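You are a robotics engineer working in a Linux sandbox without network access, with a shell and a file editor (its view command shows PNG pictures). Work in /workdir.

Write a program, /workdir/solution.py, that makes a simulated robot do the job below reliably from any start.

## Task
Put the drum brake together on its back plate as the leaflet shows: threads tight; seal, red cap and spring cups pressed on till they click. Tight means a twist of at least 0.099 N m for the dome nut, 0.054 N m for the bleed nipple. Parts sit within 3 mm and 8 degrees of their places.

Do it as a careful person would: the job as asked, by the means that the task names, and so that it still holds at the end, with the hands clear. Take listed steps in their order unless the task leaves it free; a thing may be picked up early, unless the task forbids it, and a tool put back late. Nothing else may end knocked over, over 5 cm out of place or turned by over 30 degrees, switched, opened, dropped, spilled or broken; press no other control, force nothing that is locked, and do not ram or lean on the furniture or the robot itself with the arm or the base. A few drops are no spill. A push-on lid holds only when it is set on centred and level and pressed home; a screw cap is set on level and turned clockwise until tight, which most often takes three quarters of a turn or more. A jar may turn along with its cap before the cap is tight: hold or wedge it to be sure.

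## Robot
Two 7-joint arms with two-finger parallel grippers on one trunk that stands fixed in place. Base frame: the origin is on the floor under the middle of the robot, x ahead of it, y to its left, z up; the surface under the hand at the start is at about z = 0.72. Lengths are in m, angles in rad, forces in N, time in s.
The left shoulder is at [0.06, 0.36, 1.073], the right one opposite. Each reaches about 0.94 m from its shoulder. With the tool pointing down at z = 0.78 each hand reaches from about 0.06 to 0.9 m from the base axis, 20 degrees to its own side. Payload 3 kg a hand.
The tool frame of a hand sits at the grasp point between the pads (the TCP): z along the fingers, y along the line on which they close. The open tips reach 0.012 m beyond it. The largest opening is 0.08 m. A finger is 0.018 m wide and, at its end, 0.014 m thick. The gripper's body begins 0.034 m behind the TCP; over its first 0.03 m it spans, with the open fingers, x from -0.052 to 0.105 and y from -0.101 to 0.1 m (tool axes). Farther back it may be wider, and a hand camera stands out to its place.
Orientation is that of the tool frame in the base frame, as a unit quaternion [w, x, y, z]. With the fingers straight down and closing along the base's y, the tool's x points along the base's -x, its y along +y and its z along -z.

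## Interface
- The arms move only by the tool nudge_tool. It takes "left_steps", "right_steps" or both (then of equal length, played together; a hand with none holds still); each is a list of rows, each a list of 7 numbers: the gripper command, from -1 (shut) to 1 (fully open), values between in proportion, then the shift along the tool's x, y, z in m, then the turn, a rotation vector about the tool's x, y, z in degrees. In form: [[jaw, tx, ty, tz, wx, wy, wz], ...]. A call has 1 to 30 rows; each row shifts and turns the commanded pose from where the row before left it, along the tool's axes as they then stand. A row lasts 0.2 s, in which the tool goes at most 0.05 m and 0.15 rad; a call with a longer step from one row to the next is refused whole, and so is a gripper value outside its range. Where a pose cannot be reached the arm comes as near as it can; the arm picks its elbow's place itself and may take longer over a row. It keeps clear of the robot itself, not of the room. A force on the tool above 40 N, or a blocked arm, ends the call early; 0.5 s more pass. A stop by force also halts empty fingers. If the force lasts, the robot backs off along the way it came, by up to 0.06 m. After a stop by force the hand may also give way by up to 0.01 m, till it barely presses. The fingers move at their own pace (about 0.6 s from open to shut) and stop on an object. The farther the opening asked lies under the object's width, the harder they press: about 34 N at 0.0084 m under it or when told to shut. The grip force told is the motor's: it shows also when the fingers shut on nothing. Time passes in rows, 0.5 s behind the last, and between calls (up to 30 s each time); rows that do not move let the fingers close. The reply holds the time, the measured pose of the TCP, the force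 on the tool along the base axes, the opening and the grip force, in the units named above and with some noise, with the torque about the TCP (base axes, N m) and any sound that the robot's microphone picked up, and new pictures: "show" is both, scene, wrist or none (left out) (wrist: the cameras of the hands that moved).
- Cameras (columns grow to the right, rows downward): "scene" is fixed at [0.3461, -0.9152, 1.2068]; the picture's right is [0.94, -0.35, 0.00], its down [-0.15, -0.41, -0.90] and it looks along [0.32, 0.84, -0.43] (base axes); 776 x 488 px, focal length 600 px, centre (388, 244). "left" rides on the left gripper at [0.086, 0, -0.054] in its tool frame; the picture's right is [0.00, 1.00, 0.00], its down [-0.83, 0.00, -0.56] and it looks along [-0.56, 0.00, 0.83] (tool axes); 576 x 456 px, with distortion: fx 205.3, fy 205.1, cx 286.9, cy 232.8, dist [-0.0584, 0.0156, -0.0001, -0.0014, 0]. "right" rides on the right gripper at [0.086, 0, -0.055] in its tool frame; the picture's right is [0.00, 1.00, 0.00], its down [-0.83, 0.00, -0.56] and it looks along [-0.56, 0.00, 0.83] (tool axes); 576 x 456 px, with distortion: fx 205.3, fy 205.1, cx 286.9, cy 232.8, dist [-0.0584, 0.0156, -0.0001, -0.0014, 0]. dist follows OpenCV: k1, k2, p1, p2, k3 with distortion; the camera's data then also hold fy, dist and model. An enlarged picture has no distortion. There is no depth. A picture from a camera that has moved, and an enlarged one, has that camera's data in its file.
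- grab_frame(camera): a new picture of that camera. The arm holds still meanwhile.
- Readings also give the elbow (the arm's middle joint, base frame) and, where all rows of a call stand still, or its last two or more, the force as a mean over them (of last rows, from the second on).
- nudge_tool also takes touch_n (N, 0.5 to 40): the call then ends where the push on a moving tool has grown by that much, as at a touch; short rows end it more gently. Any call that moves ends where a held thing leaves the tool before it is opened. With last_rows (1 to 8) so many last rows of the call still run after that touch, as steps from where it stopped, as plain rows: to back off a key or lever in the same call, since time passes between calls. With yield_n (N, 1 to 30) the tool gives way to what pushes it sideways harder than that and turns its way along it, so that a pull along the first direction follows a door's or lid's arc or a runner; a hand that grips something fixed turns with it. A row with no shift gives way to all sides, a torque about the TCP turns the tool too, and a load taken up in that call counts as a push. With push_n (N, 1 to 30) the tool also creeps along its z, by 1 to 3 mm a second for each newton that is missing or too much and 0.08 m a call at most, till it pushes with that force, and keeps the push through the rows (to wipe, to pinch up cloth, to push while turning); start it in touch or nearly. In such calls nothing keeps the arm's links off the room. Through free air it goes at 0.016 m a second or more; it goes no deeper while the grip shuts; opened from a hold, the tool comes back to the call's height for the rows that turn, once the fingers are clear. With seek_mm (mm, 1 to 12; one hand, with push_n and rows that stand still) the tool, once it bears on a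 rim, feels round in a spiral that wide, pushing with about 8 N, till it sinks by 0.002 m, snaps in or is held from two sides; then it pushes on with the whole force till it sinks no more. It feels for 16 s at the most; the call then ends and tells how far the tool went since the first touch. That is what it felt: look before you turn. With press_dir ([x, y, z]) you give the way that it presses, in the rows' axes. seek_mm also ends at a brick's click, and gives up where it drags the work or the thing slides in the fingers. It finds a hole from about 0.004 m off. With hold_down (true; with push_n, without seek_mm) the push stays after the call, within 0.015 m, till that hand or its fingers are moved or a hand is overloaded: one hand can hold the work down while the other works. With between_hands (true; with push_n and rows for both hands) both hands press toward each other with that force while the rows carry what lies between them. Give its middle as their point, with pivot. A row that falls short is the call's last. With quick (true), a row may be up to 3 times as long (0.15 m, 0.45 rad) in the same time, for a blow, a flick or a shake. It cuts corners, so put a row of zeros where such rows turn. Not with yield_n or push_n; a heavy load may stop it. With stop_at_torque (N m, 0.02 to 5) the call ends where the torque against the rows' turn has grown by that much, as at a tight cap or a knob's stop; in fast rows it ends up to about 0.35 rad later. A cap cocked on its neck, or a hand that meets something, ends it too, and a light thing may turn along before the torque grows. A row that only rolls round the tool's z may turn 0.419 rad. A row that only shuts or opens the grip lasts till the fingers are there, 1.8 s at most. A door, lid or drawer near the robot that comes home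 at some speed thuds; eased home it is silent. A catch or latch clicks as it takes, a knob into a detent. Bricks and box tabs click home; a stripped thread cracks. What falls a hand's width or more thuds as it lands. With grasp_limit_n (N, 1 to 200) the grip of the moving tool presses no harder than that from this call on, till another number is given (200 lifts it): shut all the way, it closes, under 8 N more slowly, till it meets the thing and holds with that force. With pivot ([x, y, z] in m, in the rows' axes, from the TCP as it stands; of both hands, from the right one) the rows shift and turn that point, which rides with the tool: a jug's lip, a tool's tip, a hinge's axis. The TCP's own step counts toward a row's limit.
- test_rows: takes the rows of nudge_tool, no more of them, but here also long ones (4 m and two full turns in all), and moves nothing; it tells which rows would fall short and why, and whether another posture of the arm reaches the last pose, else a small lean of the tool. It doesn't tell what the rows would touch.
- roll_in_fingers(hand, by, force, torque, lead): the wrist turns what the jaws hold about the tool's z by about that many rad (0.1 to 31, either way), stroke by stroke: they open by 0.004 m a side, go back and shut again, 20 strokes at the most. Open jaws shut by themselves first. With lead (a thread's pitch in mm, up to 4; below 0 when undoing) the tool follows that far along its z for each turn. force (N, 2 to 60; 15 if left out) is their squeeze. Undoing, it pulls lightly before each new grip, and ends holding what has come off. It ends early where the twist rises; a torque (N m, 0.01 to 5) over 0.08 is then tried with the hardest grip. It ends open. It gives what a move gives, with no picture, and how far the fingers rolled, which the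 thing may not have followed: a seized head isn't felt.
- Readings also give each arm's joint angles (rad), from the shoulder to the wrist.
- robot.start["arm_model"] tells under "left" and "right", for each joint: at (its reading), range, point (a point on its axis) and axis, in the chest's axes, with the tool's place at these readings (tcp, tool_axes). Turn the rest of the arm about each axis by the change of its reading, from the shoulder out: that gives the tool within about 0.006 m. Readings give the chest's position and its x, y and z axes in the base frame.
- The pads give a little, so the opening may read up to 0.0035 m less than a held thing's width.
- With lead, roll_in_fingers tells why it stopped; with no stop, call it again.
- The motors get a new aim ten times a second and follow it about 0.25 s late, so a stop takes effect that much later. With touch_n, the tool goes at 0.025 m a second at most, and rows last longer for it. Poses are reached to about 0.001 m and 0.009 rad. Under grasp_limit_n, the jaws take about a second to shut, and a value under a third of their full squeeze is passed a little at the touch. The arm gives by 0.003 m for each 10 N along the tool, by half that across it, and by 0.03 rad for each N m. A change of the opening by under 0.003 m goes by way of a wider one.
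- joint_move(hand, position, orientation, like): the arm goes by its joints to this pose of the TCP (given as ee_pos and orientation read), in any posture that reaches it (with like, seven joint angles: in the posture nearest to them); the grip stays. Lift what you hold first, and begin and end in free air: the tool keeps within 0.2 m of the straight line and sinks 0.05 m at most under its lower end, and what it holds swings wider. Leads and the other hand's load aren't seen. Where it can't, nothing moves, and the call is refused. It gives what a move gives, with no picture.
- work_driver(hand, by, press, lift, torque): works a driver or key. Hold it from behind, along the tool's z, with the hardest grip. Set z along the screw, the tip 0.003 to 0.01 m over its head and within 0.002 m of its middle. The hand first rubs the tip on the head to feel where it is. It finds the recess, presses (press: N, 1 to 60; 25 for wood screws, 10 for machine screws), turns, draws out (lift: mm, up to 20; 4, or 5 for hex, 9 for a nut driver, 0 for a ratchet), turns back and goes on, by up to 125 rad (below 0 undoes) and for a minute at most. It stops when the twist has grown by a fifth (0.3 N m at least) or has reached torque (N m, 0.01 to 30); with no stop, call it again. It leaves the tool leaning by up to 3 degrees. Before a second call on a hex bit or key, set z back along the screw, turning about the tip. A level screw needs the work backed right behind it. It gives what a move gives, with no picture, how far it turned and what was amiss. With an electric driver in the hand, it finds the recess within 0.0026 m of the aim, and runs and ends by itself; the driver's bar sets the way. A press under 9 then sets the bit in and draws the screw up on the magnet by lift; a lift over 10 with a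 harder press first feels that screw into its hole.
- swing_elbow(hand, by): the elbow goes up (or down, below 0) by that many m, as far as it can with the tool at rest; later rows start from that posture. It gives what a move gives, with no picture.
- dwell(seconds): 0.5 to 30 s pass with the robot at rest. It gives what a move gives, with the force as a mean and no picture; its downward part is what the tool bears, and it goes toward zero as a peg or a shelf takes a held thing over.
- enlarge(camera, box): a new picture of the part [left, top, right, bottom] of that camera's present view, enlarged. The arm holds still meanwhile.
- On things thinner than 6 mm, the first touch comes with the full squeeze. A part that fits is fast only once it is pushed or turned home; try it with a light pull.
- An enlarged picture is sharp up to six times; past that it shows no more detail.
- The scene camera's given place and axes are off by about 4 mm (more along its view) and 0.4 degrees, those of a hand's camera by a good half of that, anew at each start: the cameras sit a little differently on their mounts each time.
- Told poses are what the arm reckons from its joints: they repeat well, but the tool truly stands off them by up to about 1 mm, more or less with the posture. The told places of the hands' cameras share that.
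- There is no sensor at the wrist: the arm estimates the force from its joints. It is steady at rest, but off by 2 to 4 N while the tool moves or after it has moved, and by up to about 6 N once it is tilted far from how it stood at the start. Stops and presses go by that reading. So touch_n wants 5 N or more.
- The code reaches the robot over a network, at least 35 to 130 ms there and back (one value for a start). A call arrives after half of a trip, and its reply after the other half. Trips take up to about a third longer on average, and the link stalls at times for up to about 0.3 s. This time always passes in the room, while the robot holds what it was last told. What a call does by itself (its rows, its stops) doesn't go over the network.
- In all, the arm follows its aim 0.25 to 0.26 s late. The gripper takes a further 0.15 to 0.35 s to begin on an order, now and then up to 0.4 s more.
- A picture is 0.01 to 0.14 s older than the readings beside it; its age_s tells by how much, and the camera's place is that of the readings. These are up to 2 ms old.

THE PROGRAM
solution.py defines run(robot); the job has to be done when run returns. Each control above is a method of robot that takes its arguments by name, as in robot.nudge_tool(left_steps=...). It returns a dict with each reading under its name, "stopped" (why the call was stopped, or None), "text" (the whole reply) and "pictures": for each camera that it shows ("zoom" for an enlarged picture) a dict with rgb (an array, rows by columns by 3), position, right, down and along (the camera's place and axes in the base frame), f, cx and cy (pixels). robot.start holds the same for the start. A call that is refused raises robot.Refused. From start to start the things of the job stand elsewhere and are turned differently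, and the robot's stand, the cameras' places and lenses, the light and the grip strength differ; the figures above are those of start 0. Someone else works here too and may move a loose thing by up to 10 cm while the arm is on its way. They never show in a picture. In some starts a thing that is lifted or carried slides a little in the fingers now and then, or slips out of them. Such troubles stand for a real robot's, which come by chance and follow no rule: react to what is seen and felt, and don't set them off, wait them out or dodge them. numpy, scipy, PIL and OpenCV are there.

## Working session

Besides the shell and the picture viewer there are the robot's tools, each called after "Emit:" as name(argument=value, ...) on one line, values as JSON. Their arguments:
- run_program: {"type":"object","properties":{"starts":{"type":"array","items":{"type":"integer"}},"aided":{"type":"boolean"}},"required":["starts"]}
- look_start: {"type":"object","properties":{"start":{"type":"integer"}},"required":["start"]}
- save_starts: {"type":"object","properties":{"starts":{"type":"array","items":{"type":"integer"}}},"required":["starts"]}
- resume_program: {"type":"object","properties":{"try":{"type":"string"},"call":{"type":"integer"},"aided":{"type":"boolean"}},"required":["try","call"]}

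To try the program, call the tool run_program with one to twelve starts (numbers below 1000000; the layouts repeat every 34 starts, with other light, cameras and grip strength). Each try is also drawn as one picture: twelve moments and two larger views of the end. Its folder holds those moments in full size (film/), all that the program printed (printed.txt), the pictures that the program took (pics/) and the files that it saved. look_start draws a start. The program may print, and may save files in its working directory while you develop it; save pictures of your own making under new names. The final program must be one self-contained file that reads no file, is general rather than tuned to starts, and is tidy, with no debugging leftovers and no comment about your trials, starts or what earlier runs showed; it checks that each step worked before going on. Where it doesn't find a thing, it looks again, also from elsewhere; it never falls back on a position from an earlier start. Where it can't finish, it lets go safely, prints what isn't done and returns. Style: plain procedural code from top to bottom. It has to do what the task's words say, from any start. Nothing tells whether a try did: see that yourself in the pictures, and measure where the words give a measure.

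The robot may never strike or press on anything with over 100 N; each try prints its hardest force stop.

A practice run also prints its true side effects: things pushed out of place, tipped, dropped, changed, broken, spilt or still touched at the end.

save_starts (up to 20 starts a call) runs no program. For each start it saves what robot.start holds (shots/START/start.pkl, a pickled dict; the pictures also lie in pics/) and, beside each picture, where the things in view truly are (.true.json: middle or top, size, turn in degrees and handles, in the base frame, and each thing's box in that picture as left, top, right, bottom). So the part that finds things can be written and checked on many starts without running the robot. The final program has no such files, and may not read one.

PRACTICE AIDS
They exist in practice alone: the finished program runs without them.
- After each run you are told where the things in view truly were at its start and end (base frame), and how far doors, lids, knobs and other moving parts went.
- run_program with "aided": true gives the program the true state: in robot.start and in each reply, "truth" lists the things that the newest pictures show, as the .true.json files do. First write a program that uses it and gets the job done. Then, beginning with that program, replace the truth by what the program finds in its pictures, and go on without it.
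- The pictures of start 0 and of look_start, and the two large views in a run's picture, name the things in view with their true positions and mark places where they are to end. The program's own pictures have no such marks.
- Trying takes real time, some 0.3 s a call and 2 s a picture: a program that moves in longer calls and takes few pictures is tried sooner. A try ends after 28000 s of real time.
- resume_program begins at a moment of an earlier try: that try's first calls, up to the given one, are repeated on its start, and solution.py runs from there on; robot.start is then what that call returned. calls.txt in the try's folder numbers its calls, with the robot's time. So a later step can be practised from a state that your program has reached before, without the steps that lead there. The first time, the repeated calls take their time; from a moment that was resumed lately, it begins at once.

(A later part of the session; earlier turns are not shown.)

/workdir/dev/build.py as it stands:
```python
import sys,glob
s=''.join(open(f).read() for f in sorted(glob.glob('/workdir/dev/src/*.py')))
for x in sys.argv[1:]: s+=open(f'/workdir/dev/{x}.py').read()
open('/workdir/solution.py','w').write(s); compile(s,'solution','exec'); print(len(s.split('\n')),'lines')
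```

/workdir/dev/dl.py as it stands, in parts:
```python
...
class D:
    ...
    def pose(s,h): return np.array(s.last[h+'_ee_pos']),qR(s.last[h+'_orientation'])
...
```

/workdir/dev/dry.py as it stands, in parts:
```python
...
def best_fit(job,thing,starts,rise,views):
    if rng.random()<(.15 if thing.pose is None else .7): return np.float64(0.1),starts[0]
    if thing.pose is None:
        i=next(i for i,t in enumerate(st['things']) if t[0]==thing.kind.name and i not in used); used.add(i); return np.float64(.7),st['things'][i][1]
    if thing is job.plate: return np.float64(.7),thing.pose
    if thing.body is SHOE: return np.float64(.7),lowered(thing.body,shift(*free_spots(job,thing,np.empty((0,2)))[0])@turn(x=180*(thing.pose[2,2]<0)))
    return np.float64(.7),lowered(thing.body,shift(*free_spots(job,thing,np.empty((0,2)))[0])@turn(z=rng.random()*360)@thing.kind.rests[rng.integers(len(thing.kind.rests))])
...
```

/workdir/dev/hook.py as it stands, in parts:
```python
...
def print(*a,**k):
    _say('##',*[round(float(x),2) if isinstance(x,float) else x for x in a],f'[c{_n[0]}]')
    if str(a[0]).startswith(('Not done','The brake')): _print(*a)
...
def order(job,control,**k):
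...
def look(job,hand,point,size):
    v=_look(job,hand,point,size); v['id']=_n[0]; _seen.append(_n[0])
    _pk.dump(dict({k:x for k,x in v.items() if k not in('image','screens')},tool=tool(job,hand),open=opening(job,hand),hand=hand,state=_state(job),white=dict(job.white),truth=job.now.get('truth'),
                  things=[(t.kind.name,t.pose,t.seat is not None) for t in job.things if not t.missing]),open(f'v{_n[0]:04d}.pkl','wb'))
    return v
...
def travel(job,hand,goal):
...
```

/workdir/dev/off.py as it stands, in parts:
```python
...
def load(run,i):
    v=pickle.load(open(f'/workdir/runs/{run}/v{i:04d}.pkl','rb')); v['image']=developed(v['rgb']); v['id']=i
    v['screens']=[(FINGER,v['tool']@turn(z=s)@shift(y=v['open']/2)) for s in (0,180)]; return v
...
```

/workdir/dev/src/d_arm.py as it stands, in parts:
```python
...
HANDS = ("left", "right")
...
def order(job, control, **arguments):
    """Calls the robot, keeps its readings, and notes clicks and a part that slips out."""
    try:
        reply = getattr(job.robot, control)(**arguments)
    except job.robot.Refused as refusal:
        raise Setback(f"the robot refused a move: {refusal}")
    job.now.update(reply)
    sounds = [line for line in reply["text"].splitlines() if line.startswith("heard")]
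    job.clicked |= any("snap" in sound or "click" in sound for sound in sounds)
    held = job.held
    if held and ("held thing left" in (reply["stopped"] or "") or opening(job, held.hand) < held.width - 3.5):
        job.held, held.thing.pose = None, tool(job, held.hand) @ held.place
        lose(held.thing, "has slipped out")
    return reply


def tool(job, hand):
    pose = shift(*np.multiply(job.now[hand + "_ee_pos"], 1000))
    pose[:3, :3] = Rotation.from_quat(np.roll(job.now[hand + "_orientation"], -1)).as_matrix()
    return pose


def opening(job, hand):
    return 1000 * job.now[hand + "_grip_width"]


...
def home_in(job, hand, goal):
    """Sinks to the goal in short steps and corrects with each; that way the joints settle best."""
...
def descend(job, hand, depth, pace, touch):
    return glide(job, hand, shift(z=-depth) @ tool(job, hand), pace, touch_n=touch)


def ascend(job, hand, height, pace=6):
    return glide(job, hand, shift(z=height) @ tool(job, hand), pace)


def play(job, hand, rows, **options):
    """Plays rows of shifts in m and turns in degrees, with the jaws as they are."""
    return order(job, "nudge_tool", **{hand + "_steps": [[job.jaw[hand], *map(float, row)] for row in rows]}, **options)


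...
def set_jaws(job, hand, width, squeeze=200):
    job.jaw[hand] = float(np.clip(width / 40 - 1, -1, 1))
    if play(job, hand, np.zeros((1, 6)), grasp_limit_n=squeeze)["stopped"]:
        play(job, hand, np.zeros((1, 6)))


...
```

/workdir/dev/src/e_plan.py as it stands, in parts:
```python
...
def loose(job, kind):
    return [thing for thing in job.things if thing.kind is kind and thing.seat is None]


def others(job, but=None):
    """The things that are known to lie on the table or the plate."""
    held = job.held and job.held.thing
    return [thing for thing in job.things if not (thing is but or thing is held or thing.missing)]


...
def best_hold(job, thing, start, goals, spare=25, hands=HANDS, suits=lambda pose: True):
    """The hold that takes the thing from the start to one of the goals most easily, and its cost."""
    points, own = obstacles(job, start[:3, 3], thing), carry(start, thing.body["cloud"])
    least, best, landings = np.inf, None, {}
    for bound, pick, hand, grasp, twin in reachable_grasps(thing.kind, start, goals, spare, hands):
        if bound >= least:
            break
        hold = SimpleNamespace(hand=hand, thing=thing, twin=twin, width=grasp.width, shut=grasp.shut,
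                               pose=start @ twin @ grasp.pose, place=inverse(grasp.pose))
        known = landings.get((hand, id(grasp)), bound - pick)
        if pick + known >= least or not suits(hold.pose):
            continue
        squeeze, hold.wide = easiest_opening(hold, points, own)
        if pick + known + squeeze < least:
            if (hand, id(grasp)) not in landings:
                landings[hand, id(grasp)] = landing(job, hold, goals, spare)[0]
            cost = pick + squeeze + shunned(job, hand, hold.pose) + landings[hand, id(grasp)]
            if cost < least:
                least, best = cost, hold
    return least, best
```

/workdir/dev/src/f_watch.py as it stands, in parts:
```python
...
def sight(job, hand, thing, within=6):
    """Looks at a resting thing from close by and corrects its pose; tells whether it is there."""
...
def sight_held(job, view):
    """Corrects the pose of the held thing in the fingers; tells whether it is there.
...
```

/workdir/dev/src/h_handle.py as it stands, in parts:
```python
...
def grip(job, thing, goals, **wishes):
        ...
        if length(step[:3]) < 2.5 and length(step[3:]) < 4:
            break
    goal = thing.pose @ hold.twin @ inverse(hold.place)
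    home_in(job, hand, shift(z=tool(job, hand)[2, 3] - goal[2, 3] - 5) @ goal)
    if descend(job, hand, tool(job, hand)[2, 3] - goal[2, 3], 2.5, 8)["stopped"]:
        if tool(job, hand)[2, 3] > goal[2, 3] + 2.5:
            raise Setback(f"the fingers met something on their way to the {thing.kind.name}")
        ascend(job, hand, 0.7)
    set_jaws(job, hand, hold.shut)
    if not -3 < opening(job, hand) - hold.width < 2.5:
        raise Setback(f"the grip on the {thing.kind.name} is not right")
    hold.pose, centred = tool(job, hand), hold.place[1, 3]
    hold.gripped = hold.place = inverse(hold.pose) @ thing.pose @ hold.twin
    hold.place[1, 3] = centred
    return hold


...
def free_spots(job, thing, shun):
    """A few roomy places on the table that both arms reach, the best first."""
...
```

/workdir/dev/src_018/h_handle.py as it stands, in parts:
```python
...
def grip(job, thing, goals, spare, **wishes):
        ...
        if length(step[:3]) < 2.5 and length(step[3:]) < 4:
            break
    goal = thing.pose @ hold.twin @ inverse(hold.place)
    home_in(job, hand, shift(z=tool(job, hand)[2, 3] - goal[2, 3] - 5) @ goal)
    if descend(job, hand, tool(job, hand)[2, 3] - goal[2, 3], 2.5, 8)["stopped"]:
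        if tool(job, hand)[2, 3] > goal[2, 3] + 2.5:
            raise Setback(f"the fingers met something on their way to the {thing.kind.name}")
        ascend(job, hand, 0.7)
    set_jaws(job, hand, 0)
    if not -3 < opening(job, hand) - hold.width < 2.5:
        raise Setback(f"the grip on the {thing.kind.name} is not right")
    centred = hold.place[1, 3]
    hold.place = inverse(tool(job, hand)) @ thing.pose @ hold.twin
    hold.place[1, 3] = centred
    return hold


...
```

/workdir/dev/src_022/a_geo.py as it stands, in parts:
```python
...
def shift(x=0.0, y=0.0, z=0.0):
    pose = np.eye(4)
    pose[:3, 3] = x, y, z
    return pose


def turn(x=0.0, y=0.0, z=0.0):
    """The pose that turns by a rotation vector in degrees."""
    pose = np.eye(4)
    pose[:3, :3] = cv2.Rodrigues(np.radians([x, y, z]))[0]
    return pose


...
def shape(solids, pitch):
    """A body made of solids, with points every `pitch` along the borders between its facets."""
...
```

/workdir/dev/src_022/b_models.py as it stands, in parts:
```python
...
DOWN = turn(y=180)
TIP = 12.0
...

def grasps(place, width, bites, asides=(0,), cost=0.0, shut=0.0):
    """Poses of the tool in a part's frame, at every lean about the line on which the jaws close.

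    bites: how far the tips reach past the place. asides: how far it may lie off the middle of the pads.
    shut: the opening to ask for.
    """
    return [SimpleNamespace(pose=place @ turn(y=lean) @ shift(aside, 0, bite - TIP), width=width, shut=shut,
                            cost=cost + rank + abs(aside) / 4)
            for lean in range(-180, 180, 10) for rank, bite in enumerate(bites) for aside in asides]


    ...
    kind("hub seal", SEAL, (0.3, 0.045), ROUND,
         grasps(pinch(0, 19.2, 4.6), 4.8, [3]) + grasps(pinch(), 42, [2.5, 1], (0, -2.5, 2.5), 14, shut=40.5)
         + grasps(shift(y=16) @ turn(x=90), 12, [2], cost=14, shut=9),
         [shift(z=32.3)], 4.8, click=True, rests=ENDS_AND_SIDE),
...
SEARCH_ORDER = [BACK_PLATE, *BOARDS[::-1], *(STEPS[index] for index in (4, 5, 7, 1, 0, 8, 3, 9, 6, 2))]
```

View /workdir/dev/m.png

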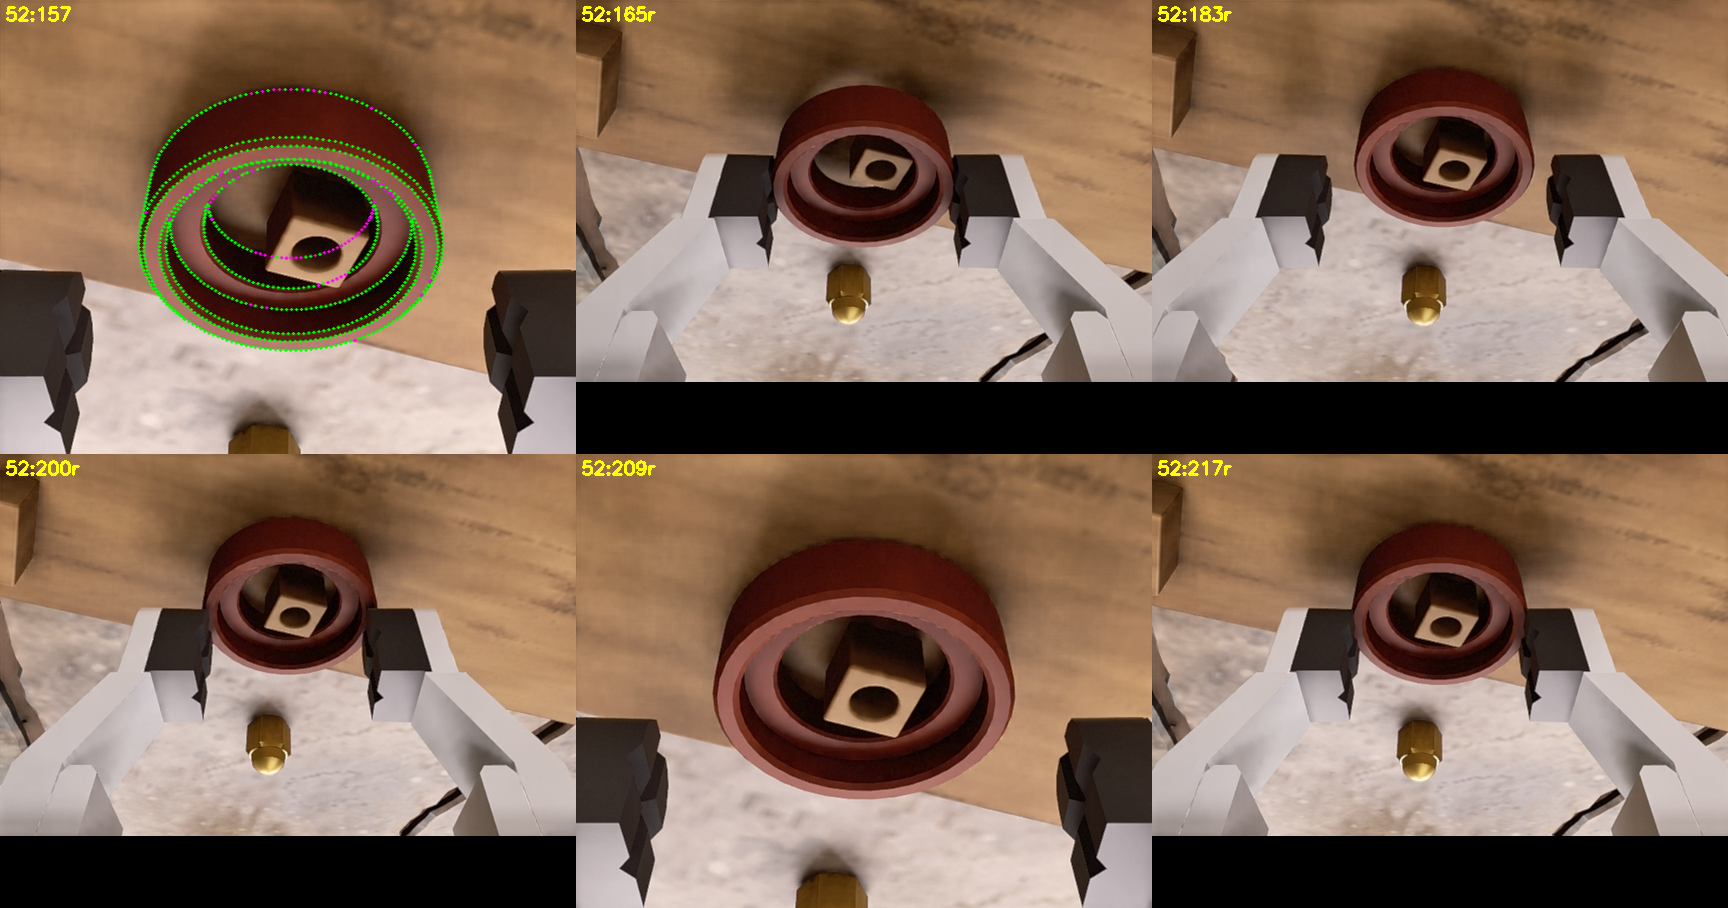

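```bash
cd /workdir/dev; grep -n -i -A14 'gripped hub seal' ../runs/024_start46/log.txt | cut -c1-200 | head -40; echo; grep -n -i -B3 -A8 'gripped hub seal' ../runs/024_start102/log.txt | cut -c1-200 | head -70; grep -l 'w2[01]\.' ../runs/01[1-7]*/log.txt | head
```

```text
273:   gripped hub seal right width 42 att 24.0 [  0. -20.   0.] -38.0 place [ 0.13  0.   11.54]
274-c313 t830 nudge right_steps=6 [ 865.4 -115.2  758.8] F [ 1.5  0.1 -1.4] w40.5  
275-c315 t835 nudge right_steps=22 [ 465.5 -125.4  749.8] F [-0.1  2.1 -0.5] w40.1  
276-c316 t836 swing by=0.3 [ 465.4 -126.1  749.3] F [ 1.4  1.  -0.4] w40.1 M-0.200 right hand out of reach, approached as far as the arm can: row 1
277-c318 t837 nudge right_steps=3 [ 464.6 -123.7  747.2] F [ 0.2  0.2 -1. ] w40.1  
278-c319 t838 nudge right_steps=2 [ 464.6 -123.7  745.3] F [ 0.2  1.3 -0.9] w40.1 M-0.340 
279-c320 t841 nudge right_steps=11 touch_n=5 [ 464.7 -123.6  734.9] F [1.  1.6 0.9] w40.1  
280-c321 t842 nudge right_steps=1 grasp_limit_n=200 [ 464.6 -123.6  735.1] F [1.2 1.7 1.4] w48.1 M-0.200 
281-c322 t844 nudge right_steps=6 [ 465.  -123.5  765.1] F [ 1.7  1.2 -0.6] w48.1  
282-   fit hub seal v[323] sight met 0.12 step [-6.48 -1.74  0.03 -0.01  0.04  2.49] at [ 458.26 -121.6   726.03] 0.1s
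283-## Setback: the hub seal is not where it should be. [c323]
284-c324 t845 nudge right_steps=1 grasp_limit_n=200 [ 465.  -123.5  765.1] F [ 1.4  1.2 -0.6] w54.0 M-0.120 
285-c325 t847 nudge right_steps=7 [ 465.4 -123.1  804.2] F [ 0.6  0.9 -0.8] w54.0  
286-c326 t848 nudge right_steps=1 grasp_limit_n=200 [ 465.4 -123.1  804.2] F [ 0.9  0.6 -0.5] w80.0 M-0.350 
287-c327 t853 nudge right_steps=22 [ 464.7 -119.9  817.8] F [ 2.8  1.9 -1.4] w80.0  
--
371:   gripped hub seal right width 42 att 27.0 [  0. -20.   0.] -34.0 place [ 0.28  0.   10.63]
372-c432 t1039 nudge right_steps=6 [ 866.3 -117.   757.1] F [ 1.2  0.8 -2.3] w40.5  
373-c434 t1044 nudge right_steps=22 [ 465.2 -121.3  751.1] F [ 0.4 -0.8  0.1] w40.1  
374-c435 t1046 swing by=0.3 [ 464.7 -122.1  751.8] F [ 1.1 -1.2 -0.3] w40.1 M-0.100 right hand out of reach, approached as far as the arm can: row 1
375-c437 t1047 nudge right_steps=3 [ 465.3 -123.1  749.2] F [ 0.8 -0.1  0.3] w40.1  
376-c438 t1048 nudge right_steps=2 [ 464.9 -123.4  746.2] F [ 0.5 -0.4  1.2] w40.1 M-0.140 
377-c439 t1049 nudge right_steps=2 [ 464.5 -123.3  744.5] F [0.4 0.4 0.9] w40.1 M-0.250 
378-c440 t1052 nudge right_steps=11 touch_n=5 [ 464.5 -123.2  734.7] F [0.4 0.4 2.4] w40.1  
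379-c441 t1053 nudge right_steps=1 grasp_limit_n=200 [ 464.9 -123.3  734.6] F [1.7 0.8 3.3] w47.9 M-0.050 
380-c442 t1054 nudge right_steps=6 [ 464.8 -123.3  764. ] F [ 0.4  0.  -2.3] w48.1  
381-   fit hub seal v[443] sight met 0.12 step [-6.15  0.91 -0.56  0.08 -0.03  1.15] at [ 458.4  -118.93  725.44] 0.1s
382-## Setback: the hub seal is not where it should be. [c443]
383-c444 t1056 nudge right_steps=1 grasp_limit_n=200 [ 464.8 -123.1  763.9] F [-0.1  0.5 -1.7] w54.1 M-0.250 
384-c445 t1058 nudge right_steps=7 [ 464.2 -123.6  804.5] F [ 1.5 -0.1 -0.8] w54.1  
385-c446 t1059 nudge right_steps=1 grasp_limit_n=200 [ 464.2 -123.6  804.5] F [ 2.3  0.  -1.1] w80.0 M-0.160 

151-c169 t506 nudge right_steps=2 [392.9  38.6 750.9] F [0.4 1.8 0.7] w17.0 M0.070 
152-c170 t508 nudge right_steps=5 touch_n=8 [393.4  38.8 739.3] F [-0.2  1.2  1.3] w17.0  
153-c171 t509 nudge right_steps=1 grasp_limit_n=200 [393.4  38.8 739.4] F [0.1 1.3 1.3] w4.3 M0.240 
154:   gripped hub seal right width 4.8 att 93.0 [ 0.  0. -0.] -2.0 place [ -0.13 -19.2   13.38]
155-c172 t511 nudge right_steps=6 [393.5  38.5 761.9] F [ 0.   0.2 -1.2] w4.3  
156-   fit hub seal v[173] sight_held met 0.69 step [-0.63  0.06 -0.08 -0.09 -0.18  0.32] at [412.06  39.64 748.48] 0.1s
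157-   fit hub seal v[173] sight_held met 0.70 step [-0.59  0.22 -0.2   0.06 -0.22  0.07] at [412.1   39.79 748.35] 0.1s
158-c174 t512 nudge right_steps=4 [393.   38.3 824.3] F [ 0.3  1.4 -0.3] w4.3  
159-c175 t514 nudge right_steps=7 [582.9 -51.1 824.5] F [-0.5  1.3  1.2] w11.3  
160-## CHAOS drop hub seal [ 8. 12. 90.] [c175]
161-## Setback: the hub seal was dropped. [c175]
162-c176 t515 nudge right_steps=1 grasp_limit_n=200 [582.8 -51.2 824.5] F [-0.1  1.2  1.6] w17.3 M0.100 
--
181-c195 t579 nudge left_steps=2 [494.4  -0.1 754.1] F [ 1.5 -1.1  0.4] w54.0 M0.200 
182-c196 t581 nudge left_steps=7 touch_n=8 [493.8  -0.6 738.6] F [ 0.1 -1.4 -0.1] w54.0  
183-c197 t582 nudge left_steps=1 grasp_limit_n=200 [493.8  -0.6 738.6] F [-0.1 -1.5 -0.1] w40.2 M0.270 
184:   gripped hub seal left width 42 att -59.0 [ 0. -1.  0.] 25.0 place [-0.24  0.    9.3 ]
185-c198 t584 nudge left_steps=6 [494.2  -1.1 761.5] F [ 1.3 -0.4 -1.7] w40.5  
186-c200 t589 nudge left_steps=24 [389.3 -37.7 760.5] F [1.1 0.1 0. ] w40.2  
187-c202 t590 nudge left_steps=2 [389.4 -37.6 758.2] F [1.4 0.  0.3] w40.2 M0.320 
188-c203 t591 nudge left_steps=2 [390.6 -38.1 756.1] F [ 1.2 -0.4 -0.1] w40.2 M0.250 
189-c204 t592 nudge left_steps=1 [389.7 -37.6 754.7] F [ 1.3 -0.4  0.1] w40.2 M0.350 
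190-c205 t595 nudge left_steps=11 touch_n=5 [389.7 -37.4 744.3] F [ 1.  -0.7  1.6] w40.2  
191-c206 t596 nudge left_steps=1 grasp_limit_n=200 [389.7 -37.4 744.3] F [ 1.2 -1.   0.8] w48.3 M0.410 
192-c207 t598 nudge left_steps=6 [390.2 -37.8 774.1] F [ 0.6 -1.  -0.7] w48.3  
--
218-c232 t669 nudge left_steps=2 [389.6  -7.  748.1] F [ 1.2 -1.3 -1.3] w54.0 M0.100 
219-c233 t670 nudge left_steps=5 touch_n=8 [390.2  -6.8 735.7] F [ 1.9 -0.6 -1. ] w54.0  
220-c234 t672 nudge left_steps=1 grasp_limit_n=200 [390.2  -6.8 735.7] F [ 2.2 -0.8 -1.3] w40.5 M0.080 
221:   gripped hub seal left width 42 att -97.0 [  0. -10.   0.] -4.0 place [-0.43  0.    9.61]
222-c235 t673 nudge left_steps=6 [389.9  -7.  757.4] F [ 1.4 -1.  -0.2] w40.5  
223-c237 t677 nudge left_steps=21 [391.  -14.5 830. ] F [ 0.2 -0.4 -2. ] w40.5  left hand out of reach, approached as far as the arm can: row 12 (row 12: joint 1 at its end (1 is at the shoulder); sho
224-c238 t678 swing by=0.3 [390.9 -14.4 830.1] F [ 0.  -0.6 -2.2] w40.2 M0.080 left hand out of reach, approached as far as the arm can: row 1
225-c239 t679 nudge left_steps=12 [390.6 -14.5 831.3] F [ 0.2 -0.7 -2.4] w40.2  left hand out of reach, approached as far as the arm can: row 3 (row 3: joint 1 at its end (1 is at the shoulder); short
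226-c240 t680 swing by=0.3 [390.6 -14.7 831.3] F [ 0.6 -0.6 -1.8] w40.2 M0.020 left hand out of reach, approached as far as the arm can: row 1
227-c241 t685 nudge left_steps=22 [ 559.2  361.1 1038.8] F [ 1.  -0.9 -1.2] w40.0  heard: thud
228-c242 t688 joint position=[0.56, 0.36, 1.04] orientation=[0.0, 0.0, 1.0, 0.0] like=[0.0, 0.0, 0.0, 2.1, 0.0, 1.0, 0.0] [ 560.1  360.3 1040.2] F [ 1.6 -1.  -0.2] w40.0 M0.290 
229-c243 t695 nudge left_steps=30 [391.9 -23.7 761.4] F [ 0.3 -1.   0.5] w40.0  
../runs/011_start0/log.txt
../runs/017_start0/log.txt
../runs/017_start17/log.txt
```

```bash
cd /workdir/dev; cat > exp.py <<'EOF'

def _tz(job):
    r=order(job,'grab_frame',camera='scene'); t=[t for t in r['truth'] if t['name']=='hub seal']; return t and (t[0]['centre'],t[0]['size'],t[0]['tilt'])
def _st(job,hand): return (round(opening(job,hand),1),round(job.now[hand+'_gripper_force'],1),round(tool(job,hand)[2,3],1),'STOP' if job.now['stopped'] else '')
def _try(job,th,hand,lean,shut,squeeze,bite,to=None,heading=20):
    P=shift(*th.pose[:3,3])@turn(z=heading)@DOWN@turn(y=lean)@shift(0,0,bite-TIP)
    set_jaws(job,hand,54); travel(job,hand,shift(z=16)@P); sight(job,hand,th)
    P=shift(*th.pose[:3,3])@turn(z=heading)@DOWN@turn(y=lean)@shift(0,0,bite-TIP)
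    home_in(job,hand,shift(z=11)@P); descend(job,hand,tool(job,hand)[2,3]-P[2,3],2.5,8)
    set_jaws(job,hand,shut,squeeze); w=[_st(job,hand)]
    play(job,hand,np.zeros((3,6))); w.append(_st(job,hand))
    P=tool(job,hand)
    for dz in 2,2,2,2,3,5,6:
        ascend(job,hand,dz,1); w.append(_st(job,hand))
    look(job,hand,tool(job,hand)[:3,3],90)
    t=_tz(job); print('TRY',lean,shut,squeeze,bite,w,t)
    moved=False
    if to is not None and t and t[0][2]*1000>th.pose[2,3]+10:
        d=np.r_[to-th.pose[:2,3],726-th.pose[2,3]]; P=shift(*d)@P; th.pose=shift(*d)@th.pose; moved=True
        try: travel(job,hand,shift(z=22)@P)
        except Setback as e: print(e)
        print('moved',opening(job,hand),_tz(job)); look(job,hand,tool(job,hand)[:3,3],90)
    if t and t[0][2]*1000>th.pose[2,3]+10: descend(job,hand,tool(job,hand)[2,3]-P[2,3],2,6)
    set_jaws(job,hand,54); ascend(job,hand,25); t=_tz(job); print('left',t)
    if t: th.pose=shift(*np.multiply(t[0],1000))
    return moved
def _run(robot):
    name,call='024_start52',153; _n[0]=call
    S=_pk.load(open(f'/workdir/runs/{name}/st{int(call):04d}.pkl','rb')); K={k.name:k for k in SEARCH_ORDER}
    things=[SimpleNamespace(kind=K[n],body=K[n].body,pose=p,seat=s,missing=m) for n,p,s,m in S['things']]
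    job=SimpleNamespace(robot=robot,now=dict(robot.start),jaw=S['jaw'],busy=S['busy'],held=None,camera=S['camera'],white=S['white'],things=things,plate=things[0],failures=[],clicked=False)
    robot.start['pictures']={h:_pk.load(open(f'/workdir/shots/18/start.pkl','rb'))['pictures'][h] for h in HANDS}
    th=loose(job,K['hub seal'])[0]
    spot=free_spots(job,th,np.empty((0,2)))[0]
    for shut,sq in (0,200),(0,6),(30,200): _try(job,th,'right',0,shut,sq,3.5)
    for shut,sq in (0,200),(0,6),(30,200):
        if _try(job,th,'right',0,shut,sq,3.5,spot): break
    for lean,shut,sq,bite in (0,0,200,3),(0,0,6,3),(0,0,3,3),(0,35,200,3),(-20,35,200,2.5),(-20,0,200,2.5),(-30,30,200,2.5),(-30,0,5,2.5): _try(job,th,'right',lean,shut,sq,bite)
EOF
python3 build.py hook exp
```

```text
1945 lines
```

Emit:
resume_program(try="024_start52", call=153, aided=true)

```text
start 52: the program ran to its end; ended at 802 s after 266 calls; force stops 0; side effects: none; picture: runs/026_start52/film.png
truly, at the start (base frame, m): brake back plate middle [0.545, 0.033, 0.75], turned 24.0 degrees; brake shoe middle [0.655, 0.418, 0.744], turned 90.0 degrees; steady spring middle [0.555, -0.123, 0.726], turned 89.0 degrees; brake shoe middle [0.655, 0.272, 0.745], turned -141.0 degrees; steady spring middle [0.834, 0.042, 0.727], turned 84.0 degrees; adjuster strut middle [0.755, 0.106, 0.731], turned 163.0 degrees; anchor link middle [0.655, -0.333, 0.741], turned -90.0 degrees; wheel cylinder middle [0.517, -0.316, 0.742], turned 52.0 degrees; dome nut middle [0.616, -0.112, 0.727], turned 161.0 degrees; spring cup middle [0.595, -0.281, 0.739], turned -90.0 degrees; dome nut middle [0.795, -0.226, 0.728], turned 100.0 degrees; spring cup middle [0.595, -0.343, 0.739],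 turned -90.0 degrees; bleed nipple middle [0.621, -0.174, 0.74], turned 97.0 degrees; dust cap middle [0.747, 0.002, 0.727], turned -118.0 degrees; hub seal middle [0.715, -0.249, 0.735], turned 170.0 degrees; spring board middle [0.655, -0.25, 0.729], turned -90.0 degrees
truly, at the end (base frame, m): brake back plate middle [0.545, 0.033, 0.75], turned 24.0 degrees; brake shoe middle [0.655, 0.418, 0.744], turned 90.0 degrees; steady spring middle [0.555, -0.123, 0.726], turned 89.0 degrees; brake shoe middle [0.655, 0.272, 0.745], turned -141.0 degrees; steady spring middle [0.834, 0.042, 0.727], turned 84.0 degrees; adjuster strut middle [0.755, 0.106, 0.731], turned 163.0 degrees; anchor link middle [0.658, -0.338, 0.741], turned -89.0 degrees; wheel cylinder middle [0.517, -0.316, 0.742], turned 52.0 degrees; dome nut middle [0.616, -0.112, 0.727], turned 161.0 degrees; spring cup middle [0.598, -0.289, 0.739], turned -89.0 degrees; dome nut middle [0.795, -0.226, 0.728], turned 100.0 degrees; spring cup middle [0.6, -0.35, 0.739], turned -89.0 degrees; bleed nipple middle [0.623, -0.183, 0.74], turned 98.0 degrees; dust cap middle [0.747, 0.002, 0.727], turned -118.0 degrees; hub seal middle [0.466, -0.18, 0.726], turned 174.0 degrees; spring board middle [0.656, -0.254, 0.729], turned -87.0 degrees
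```

```bash
cd /workdir/dev; grep '^##' ../runs/026_start52/log.txt | sed 's/np.float64//g' | cut -c1-420; ls ../runs/026_start52 | grep '^v' | tr '\n' ' '
```

```text
## TRY 0 0 200 3.5 [(41.8, 39.6, (744.0), ''), (41.8, 40.4, (744.1), ''), (41.8, 39.9, (745.2), ''), (41.8, 39.7, (747.4), ''), (41.2, 40.6, (749.7), ''), (24.6, 35.3, (751.7), ''), (23.6, 32.5, (754.1), ''), (20.8, 37.3, (759.5), ''), (20.8, 37.3, (765.6), '')] ([0.715, -0.249, 0.754], [0.043, 0.042, 0.012], 0) [c171]
## left ([0.714, -0.247, 0.735], [0.043, 0.042, 0.012], 0) [c175]
## TRY 0 0 6 3.5 [(42.2, 5.7, (743.5), ''), (42.2, 4.9, (743.5), ''), (42.2, 5.4, (745.5), ''), (42.2, 5.2, (747.8), ''), (42.0, 8.8, (750.2), ''), (41.6, 11.4, (752.4), ''), (41.2, 10.0, (755.0), ''), (32.2, 0.0, (757.5), 'STOP'), (0.0, 6.4, (763.5), '')] ([0.715, -0.248, 0.735], [0.043, 0.042, 0.012], 0) [c193]
## left ([0.715, -0.248, 0.735], [0.043, 0.042, 0.012], 0) [c196]
## TRY 0 30 200 3.5 [(41.6, 40.3, (744.3), ''), (41.6, 39.9, (744.3), ''), (41.6, 40.6, (746.0), ''), (41.6, 40.2, (748.3), ''), (41.0, 40.1, (750.4), ''), (38.4, 39.3, (752.5), ''), (29.8, 4.3, (755.8), ''), (33.2, 0.0, (755.7), 'STOP'), (30.0, 0.0, (761.9), '')] ([0.714, -0.248, 0.735], [0.043, 0.042, 0.012], 0) [c214]
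## left ([0.714, -0.248, 0.735], [0.043, 0.042, 0.012], 0) [c217]
## TRY 0 0 200 3.5 [(41.6, 40.0, (744.1), ''), (41.6, 40.2, (744.1), ''), (41.6, 40.5, (746.3), ''), (41.6, 40.1, (748.3), ''), (40.0, 41.4, (750.4), ''), (40.8, 40.4, (752.5), ''), (24.4, 40.3, (755.9), ''), (24.2, 39.2, (759.6), ''), (24.0, 39.3, (766.0), '')] ([0.714, -0.248, 0.751], [0.043, 0.042, 0.012], 0) [c235]
## moved 20.6 ([0.466, -0.18, 0.741], [0.043, 0.042, 0.012], 0) [c238]
## left ([0.466, -0.18, 0.726], [0.043, 0.042, 0.012], 0) [c243]
## TRY 0 0 200 3 [(20.8, 38.3, (735.8), ''), (20.8, 38.5, (735.8), ''), (20.8, 38.6, (737.5), ''), (20.8, 38.4, (739.7), ''), (20.8, 38.4, (741.8), ''), (20.8, 38.2, (743.9), ''), (20.8, 38.4, (746.8), ''), (20.8, 38.5, (751.3), ''), (20.8, 38.5, (757.6), '')] ([0.466, -0.18, 0.748], [0.043, 0.042, 0.012], 0) [c261]
## left ([0.466, -0.18, 0.726], [0.043, 0.042, 0.012], 0) [c265]
## TRY 0 0 6 3 [(31.4, 2.1, (735.6), ''), (29.6, 5.5, (735.8), ''), (29.6, 5.4, (737.9), ''), (29.6, 4.9, (739.1), ''), (29.6, 5.4, (741.5), ''), (29.6, 4.9, (743.4), ''), (29.6, 5.2, (746.1), ''), (29.6, 5.2, (751.6), ''), (29.6, 4.7, (757.9), '')] ([0.466, -0.18, 0.748], [0.043, 0.042, 0.012], 0) [c283]
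## left ([0.466, -0.18, 0.726], [0.043, 0.042, 0.012], 0) [c287]
## TRY 0 0 3 3 [(34.2, 1.8, (736.1), ''), (28.4, 6.3, (735.7), ''), (26.8, 8.5, (737.9), ''), (24.4, 11.3, (739.9), ''), (26.4, 16.8, (741.6), ''), (27.8, 6.4, (743.7), ''), (29.4, 5.0, (746.6), ''), (29.4, 5.3, (751.4), ''), (29.4, 5.0, (757.9), '')] ([0.466, -0.18, 0.742], [0.043, 0.042, 0.012], 0) [c305]
## left ([0.466, -0.18, 0.726], [0.043, 0.042, 0.012], 0) [c309]
## TRY 0 35 200 3 [(33.2, 2.9, (736.1), ''), (33.2, 4.1, (736.0), ''), (35.6, 1.5, (738.2), ''), (35.6, 1.6, (740.1), ''), (35.2, 2.0, (741.3), ''), (35.2, 1.6, (743.4), ''), (35.2, 2.2, (746.8), ''), (35.2, 2.3, (751.7), ''), (35.2, 1.8, (757.7), '')] ([0.466, -0.18, 0.743], [0.043, 0.042, 0.012], 0) [c327]
## left ([0.466, -0.18, 0.726], [0.043, 0.042, 0.012], 0) [c331]
## TRY -20 35 200 2.5 [(35.2, 2.1, (735.6), ''), (35.2, 2.4, (735.6), ''), (35.2, 1.8, (736.7), ''), (35.2, 2.0, (738.4), ''), (35.2, 1.9, (740.7), ''), (35.2, 2.2, (743.0), ''), (35.2, 2.4, (745.7), ''), (35.2, 1.7, (750.6), ''), (35.2, 1.9, (756.8), '')] ([0.466, -0.18, 0.747], [0.043, 0.042, 0.012], 0) [c349]
## left ([0.466, -0.18, 0.726], [0.043, 0.042, 0.012], 0) [c353]
## TRY -20 0 200 2.5 [(20.6, 39.6, (736.2), ''), (20.6, 40.2, (736.2), ''), (20.6, 39.9, (736.8), ''), (20.6, 39.9, (739.0), ''), (20.6, 40.2, (740.5), ''), (20.6, 39.4, (742.4), ''), (20.6, 40.3, (745.5), ''), (20.6, 39.9, (751.2), ''), (20.6, 40.1, (757.0), '')] ([0.466, -0.18, 0.747], [0.043, 0.042, 0.012], 0) [c371]
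## left ([0.466, -0.18, 0.726], [0.043, 0.042, 0.012], 0) [c375]
## TRY -30 30 200 2.5 [(30.8, 4.1, (735.4), ''), (30.8, 5.0, (735.4), ''), (30.8, 4.3, (736.1), ''), (30.8, 4.0, (738.5), ''), (30.8, 4.4, (740.4), ''), (30.8, 4.6, (742.8), ''), (30.8, 4.1, (745.3), ''), (30.8, 4.2, (749.7), ''), (30.8, 4.7, (756.0), '')] ([0.466, -0.181, 0.747], [0.043, 0.042, 0.012], 0) [c393]
## left ([0.467, -0.18, 0.726], [0.043, 0.042, 0.012], 0) [c397]
## TRY -30 0 5 2.5 [(31.2, 4.3, (735.3), ''), (30.4, 4.1, (735.3), ''), (30.4, 4.7, (736.2), ''), (30.4, 4.9, (738.7), ''), (30.4, 4.4, (741.0), ''), (30.4, 4.1, (743.3), ''), (30.4, 5.1, (745.8), ''), (30.4, 4.4, (750.5), ''), (30.4, 4.8, (756.9), '')] ([0.467, -0.18, 0.748], [0.043, 0.042, 0.012], 0) [c415]
## left ([0.466, -0.18, 0.726], [0.043, 0.042, 0.012], 0) [c419]
## end cpu 3s sim 802s
v0157.pkl v0170.pkl v0179.pkl v0192.pkl v0200.pkl v0213.pkl v0221.pkl v0234.pkl v0239.pkl v0247.pkl v0260.pkl v0269.pkl v0282.pkl v0291.pkl v0304.pkl v0313.pkl v0326.pkl v0335.pkl v0348.pkl v0357.pkl v0370.pkl v0379.pkl v0392.pkl v0401.pkl v0414.pkl 
```

```bash
cd /workdir/dev; cp -r src src_024; python3 - <<'EOF'
import re
def sub(f,a,b,n=1):
    s=open('src/'+f).read(); assert s.count(a)>=1,(f,a); s=s.replace(a,b) if n==0 else s.replace(a,b,n); open('src/'+f,'w').write(s)
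sub('b_models.py','cost=0.0, shut=0.0):','cost=0.0, gives=3.5):')
sub('b_models.py','    shut: the opening to ask for.\n','    gives: by how much the opening may fall below the width while the part is held.\n')
sub('b_models.py','width=width, shut=shut,','width=width, least=width - gives,')
sub('b_models.py','14, shut=40.5)','14, gives=26)')
sub('b_models.py','cost=14, shut=9)','cost=14, gives=9)')
sub('e_plan.py','shut=grasp.shut,','least=grasp.least,')
sub('d_arm.py','opening(job, held.hand) < held.width - 3.5','opening(job, held.hand) < held.least')
sub('h_handle.py','''    set_jaws(job, hand, hold.shut)
    if not -3 < opening(job, hand) - hold.width < 2.5:''','''    set_jaws(job, hand, 0)
    if not hold.least + 0.5 < opening(job, hand) < hold.width + 2.5:''')
sub('h_handle.py','''    held = job.held
    if not held.shut and not sight_held(job, view):''','''    """Makes sure how the thing sits in the fingers, unless they squash it out of its shape."""
    held = job.held
    if opening(job, held.hand) > held.width - 3.5 and not sight_held(job, view):''')
EOF
grep -n 'shut' src/*.py | cut -c1-140; grep -H 'slipped\|CHAOS' ../runs/02[124]_*/log.txt | sed 's/..\/runs\///;s/\/log.txt//' | cut -c1-120; nproc; free -g | head -2
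```

```text
src/e_plan.py:33:def clearance(pose, points, shut, wide):
src/e_plan.py:40:    pads = np.hypot(gap(np.hypot(gap(x, -4.4, 4.4), gap(z, -1.1, 7.6)), 0, 4.4), gap(y, shut / 2, wide / 2 + 14.3))
src/e_plan.py:42:    shanks = np.array([((-9.5, 9.5), (shut / 2 + inner, wide / 2 + outer), span)
src/e_plan.py:52:def room(pose, points, shut, wide):
src/e_plan.py:54:    nearest = clearance(pose, points, shut, wide)
src/h_handle.py:10:    """Looks at the thing from close by and shuts the fingers on it, so that it can be taken to a goal."""
022_start36:## Setback: the dome nut has slipped out. [c145]
022_start36:## Setback: the anchor link has slipped out. [c456]
022_start43:## Setback: the hub seal has slipped out. [c161]
022_start43:## Setback: the hub seal has slipped out. [c189]
022_start43:## Setback: the wheel cylinder has slipped out. [c330]
024_start102:## CHAOS drop hub seal [ 8. 12. 90.] [c175]
024_start102:## CHAOS drop bleed nipple [-10.  69.  95.] [c426]
024_start102:## CHAOS drop brake shoe [100. -13. 122.] [c660]
024_start102:## CHAOS drop brake shoe [-26.   5. 121.] [c711]
024_start106:## CHAOS drop wheel cylinder [ 18. 125. 105.] [c174]
024_start106:## CHAOS drop bleed nipple [-3. 78. 95.] [c296]
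024_start106:## CHAOS drop brake shoe [-14. -88.  99.] [c608]
024_start106:## CHAOS drop brake shoe [-51. -29.  98.] [c656]
024_start110:## CHAOS drop wheel cylinder [  6.  74. 108.] [c247]
024_start110:## CHAOS drop bleed nipple [-0. 64. 96.] [c306]
024_start110:## CHAOS drop dust cap [ 39.  85. 108.] [c512]
024_start110:## CHAOS drop brake shoe [ 46.  -9. 120.] [c765]
024_start110:## CHAOS drop anchor link [ -0. -64. 110.] [c875]
024_start110:## CHAOS drop dome nut [ 28.  70. 113.] [c1025]
024_start110:## CHAOS drop dome nut [ 20. -62. 113.] [c1138]
024_start52:## Setback: the hub seal has slipped out. [c162]
024_start52:## Setback: the hub seal has slipped out. [c180]
024_start52:## Setback: the hub seal has slipped out. [c198]
024_start52:## Setback: the hub seal has slipped out. [c216]
024_start52:## Setback: the hub seal has slipped out. [c234]
024_start52:## Setback: the hub seal has slipped out. [c252]
024_start52:## Setback: the hub seal has slipped out. [c271]
2
               total        used        free      shared  buff/cache   available
Mem:               3           0           3           0           0           3
```

```bash
cd /workdir/dev; cat t31.py t35.py; cat dv.py | head -60
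```

```text
from off import *
run,vid,name=sys.argv[1],int(sys.argv[2]),sys.argv[3]
job=job_at(load(run,vid)); ov,ch=tiles(run,job)
for k,g in enumerate(shortlist(job,KIND[name],ch)[:40]):
    p=grounded(KIND[name],g[0]); print(k,p[:3,3].round(),f'{g[0].score:.2f}',len(g),err(run,name,p).round(),p[2,:3].round(1))
from off import *
for a in sys.argv[1:]:
    s,i=a.split(':'); run='020_start'+s
    f=[f for f in fits(run) if f['by']=='examine' and f['ids'][0]==int(i)][0]
    views=[load(run,i) for i in f['ids']]; job=job_at(views[0]); th=[t for t in job.things if t.kind.name==f['name'] and t.missing][0]
    t=time.process_time(); sure,pose=best_fit(job,th,f['starts'],f['rise'],views)
    print(a,f['name'],f'{sure:.2f}',err(run,f['name'],pose),pose[2,:3],f'{time.process_time()-t:.1f}s')
import pickle,sys,glob,json,os,time
import numpy as np, cv2
from PIL import Image
def load_src(names=None):
    g={}
    for f in sorted(glob.glob('/workdir/dev/src/*.py')):
        if names is None or os.path.basename(f)[0] in names: exec(compile(open(f).read(),f,'exec'),g)
    return g
globals().update({k:v for k,v in load_src('abc').items() if not k.startswith('__')})
a=np.radians(34.21)
MOUNT=np.eye(4); MOUNT[:3,:3]=np.array([[0,1,0],[-np.cos(a),0,-np.sin(a)],[-np.sin(a),0,np.cos(a)]]).T; MOUNT[:3,3]=85.6,0,-54.8
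def ldview(f,mount=MOUNT,local=False):
    z=pickle.load(open(f,'rb'))
    Rc=np.array([z['right'],z['down'],z['along']]).T; u,s,vt=np.linalg.svd(Rc); Rc=u@vt
    T=np.eye(4)
    if z.get('hand','scene')=='scene':
        P=np.eye(4);P[:3,:3]=Rc;P[:3,3]=np.array(z['position'])*1e3
    else:
        if not local: T[:3,:3]=Rc@MOUNT[:3,:3].T; T[:3,3]=z['tool'][0]*1e3
        P=T@mount
    return dict(rgb=z['rgb'],image=developed(z['rgb']),pose=P,f=z['f'],centre=np.array([z['cx'],z['cy']])-0.5,tool=T,screens=[],hand=z.get('hand'),told=np.array(z['position'])*1e3,file=f)
def overlay(view,items,sc=1,screens=(),gamma=1):
    im=view['rgb']
    if gamma!=1: im=(255*(im/255.)**gamma).astype(np.uint8)
    im=cv2.resize(im,None,fx=sc,fy=sc,interpolation=cv2.INTER_CUBIC)
    for body,pose in items:
        seen,c=edges_in_view(body,pose,view,[*screens,*view['screens']],most=3000)
        if len(seen)==0: continue
        px,n,_=edge_pixels(body,pose,view,seen)
        o,s=edge_peaks(view,px,n,3); m=(s*np.exp(-.5*(o/1.0)**2)).max(1)
        for p,mm in zip(px,m):
            cv2.circle(im,tuple(np.round(((p+.5)*sc-.5)*16).astype(int)),16,(0,255,0) if mm>.35 else (255,0,255),-1,cv2.LINE_AA,4)
    return im
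def sheet(ims,out='/workdir/dev/m.png',cols=3,scale=1):
    h=max(i.shape[0] for i in ims);w=max(i.shape[1] for i in ims)
    M=np.zeros((h*((len(ims)+cols-1)//cols),w*cols,3),np.uint8)
    for k,i in enumerate(ims): M[h*(k//cols):h*(k//cols)+i.shape[0],w*(k%cols):w*(k%cols)+i.shape[1]]=i
    if scale!=1: M=cv2.resize(M,None,fx=scale,fy=scale,interpolation=cv2.INTER_AREA)
    Image.fromarray(M).save(out)
def ray(view,uv):
    d=np.r_[(np.array(uv,float)-view['centre'])/view['f'],1]; return view['pose'][:3,3],unit(view['pose'][:3,:3]@d)
def tri(obs):
    A=np.zeros((3,3));b=np.zeros(3)
    for o,d in obs:
        M=np.eye(3)-np.outer(d,d);A+=M;b+=M@o
    p=np.linalg.solve(A,b); return p,[round(length(np.cross(p-o,d)),2) for o,d in obs]
def onz(view,uv,z):
    o,d=ray(view,uv); return o+d*(z-o[2])/d[2]
np.set_printoptions(precision=2,suppress=True,linewidth=170)
from scipy.spatial import cKDTree
def calib(builder,dims,free,sets,widths=(1,.6,.4,.25,.15,.1,.1),sig=1.0,viewgive=None,verbose=True):
    """sets: list of dict(pose,views,give,[arg]); joint fit of dims, poses and (optionally) per-view camera offsets"""
    dims=dict(dims); d0=dict(dims); K=len(free)
    for s in sets: s.setdefault('belief',s['pose'].copy())
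    for width in widths:
        cache={}
        def get(arg):
            if arg not in cache:
                mk=lambda d: builder(d,arg) if arg is not None else builder(d)
                b=mk(dims); key=lambda b:np.c_[b['points'],b['along']*3,b['one'],b['other']]
```

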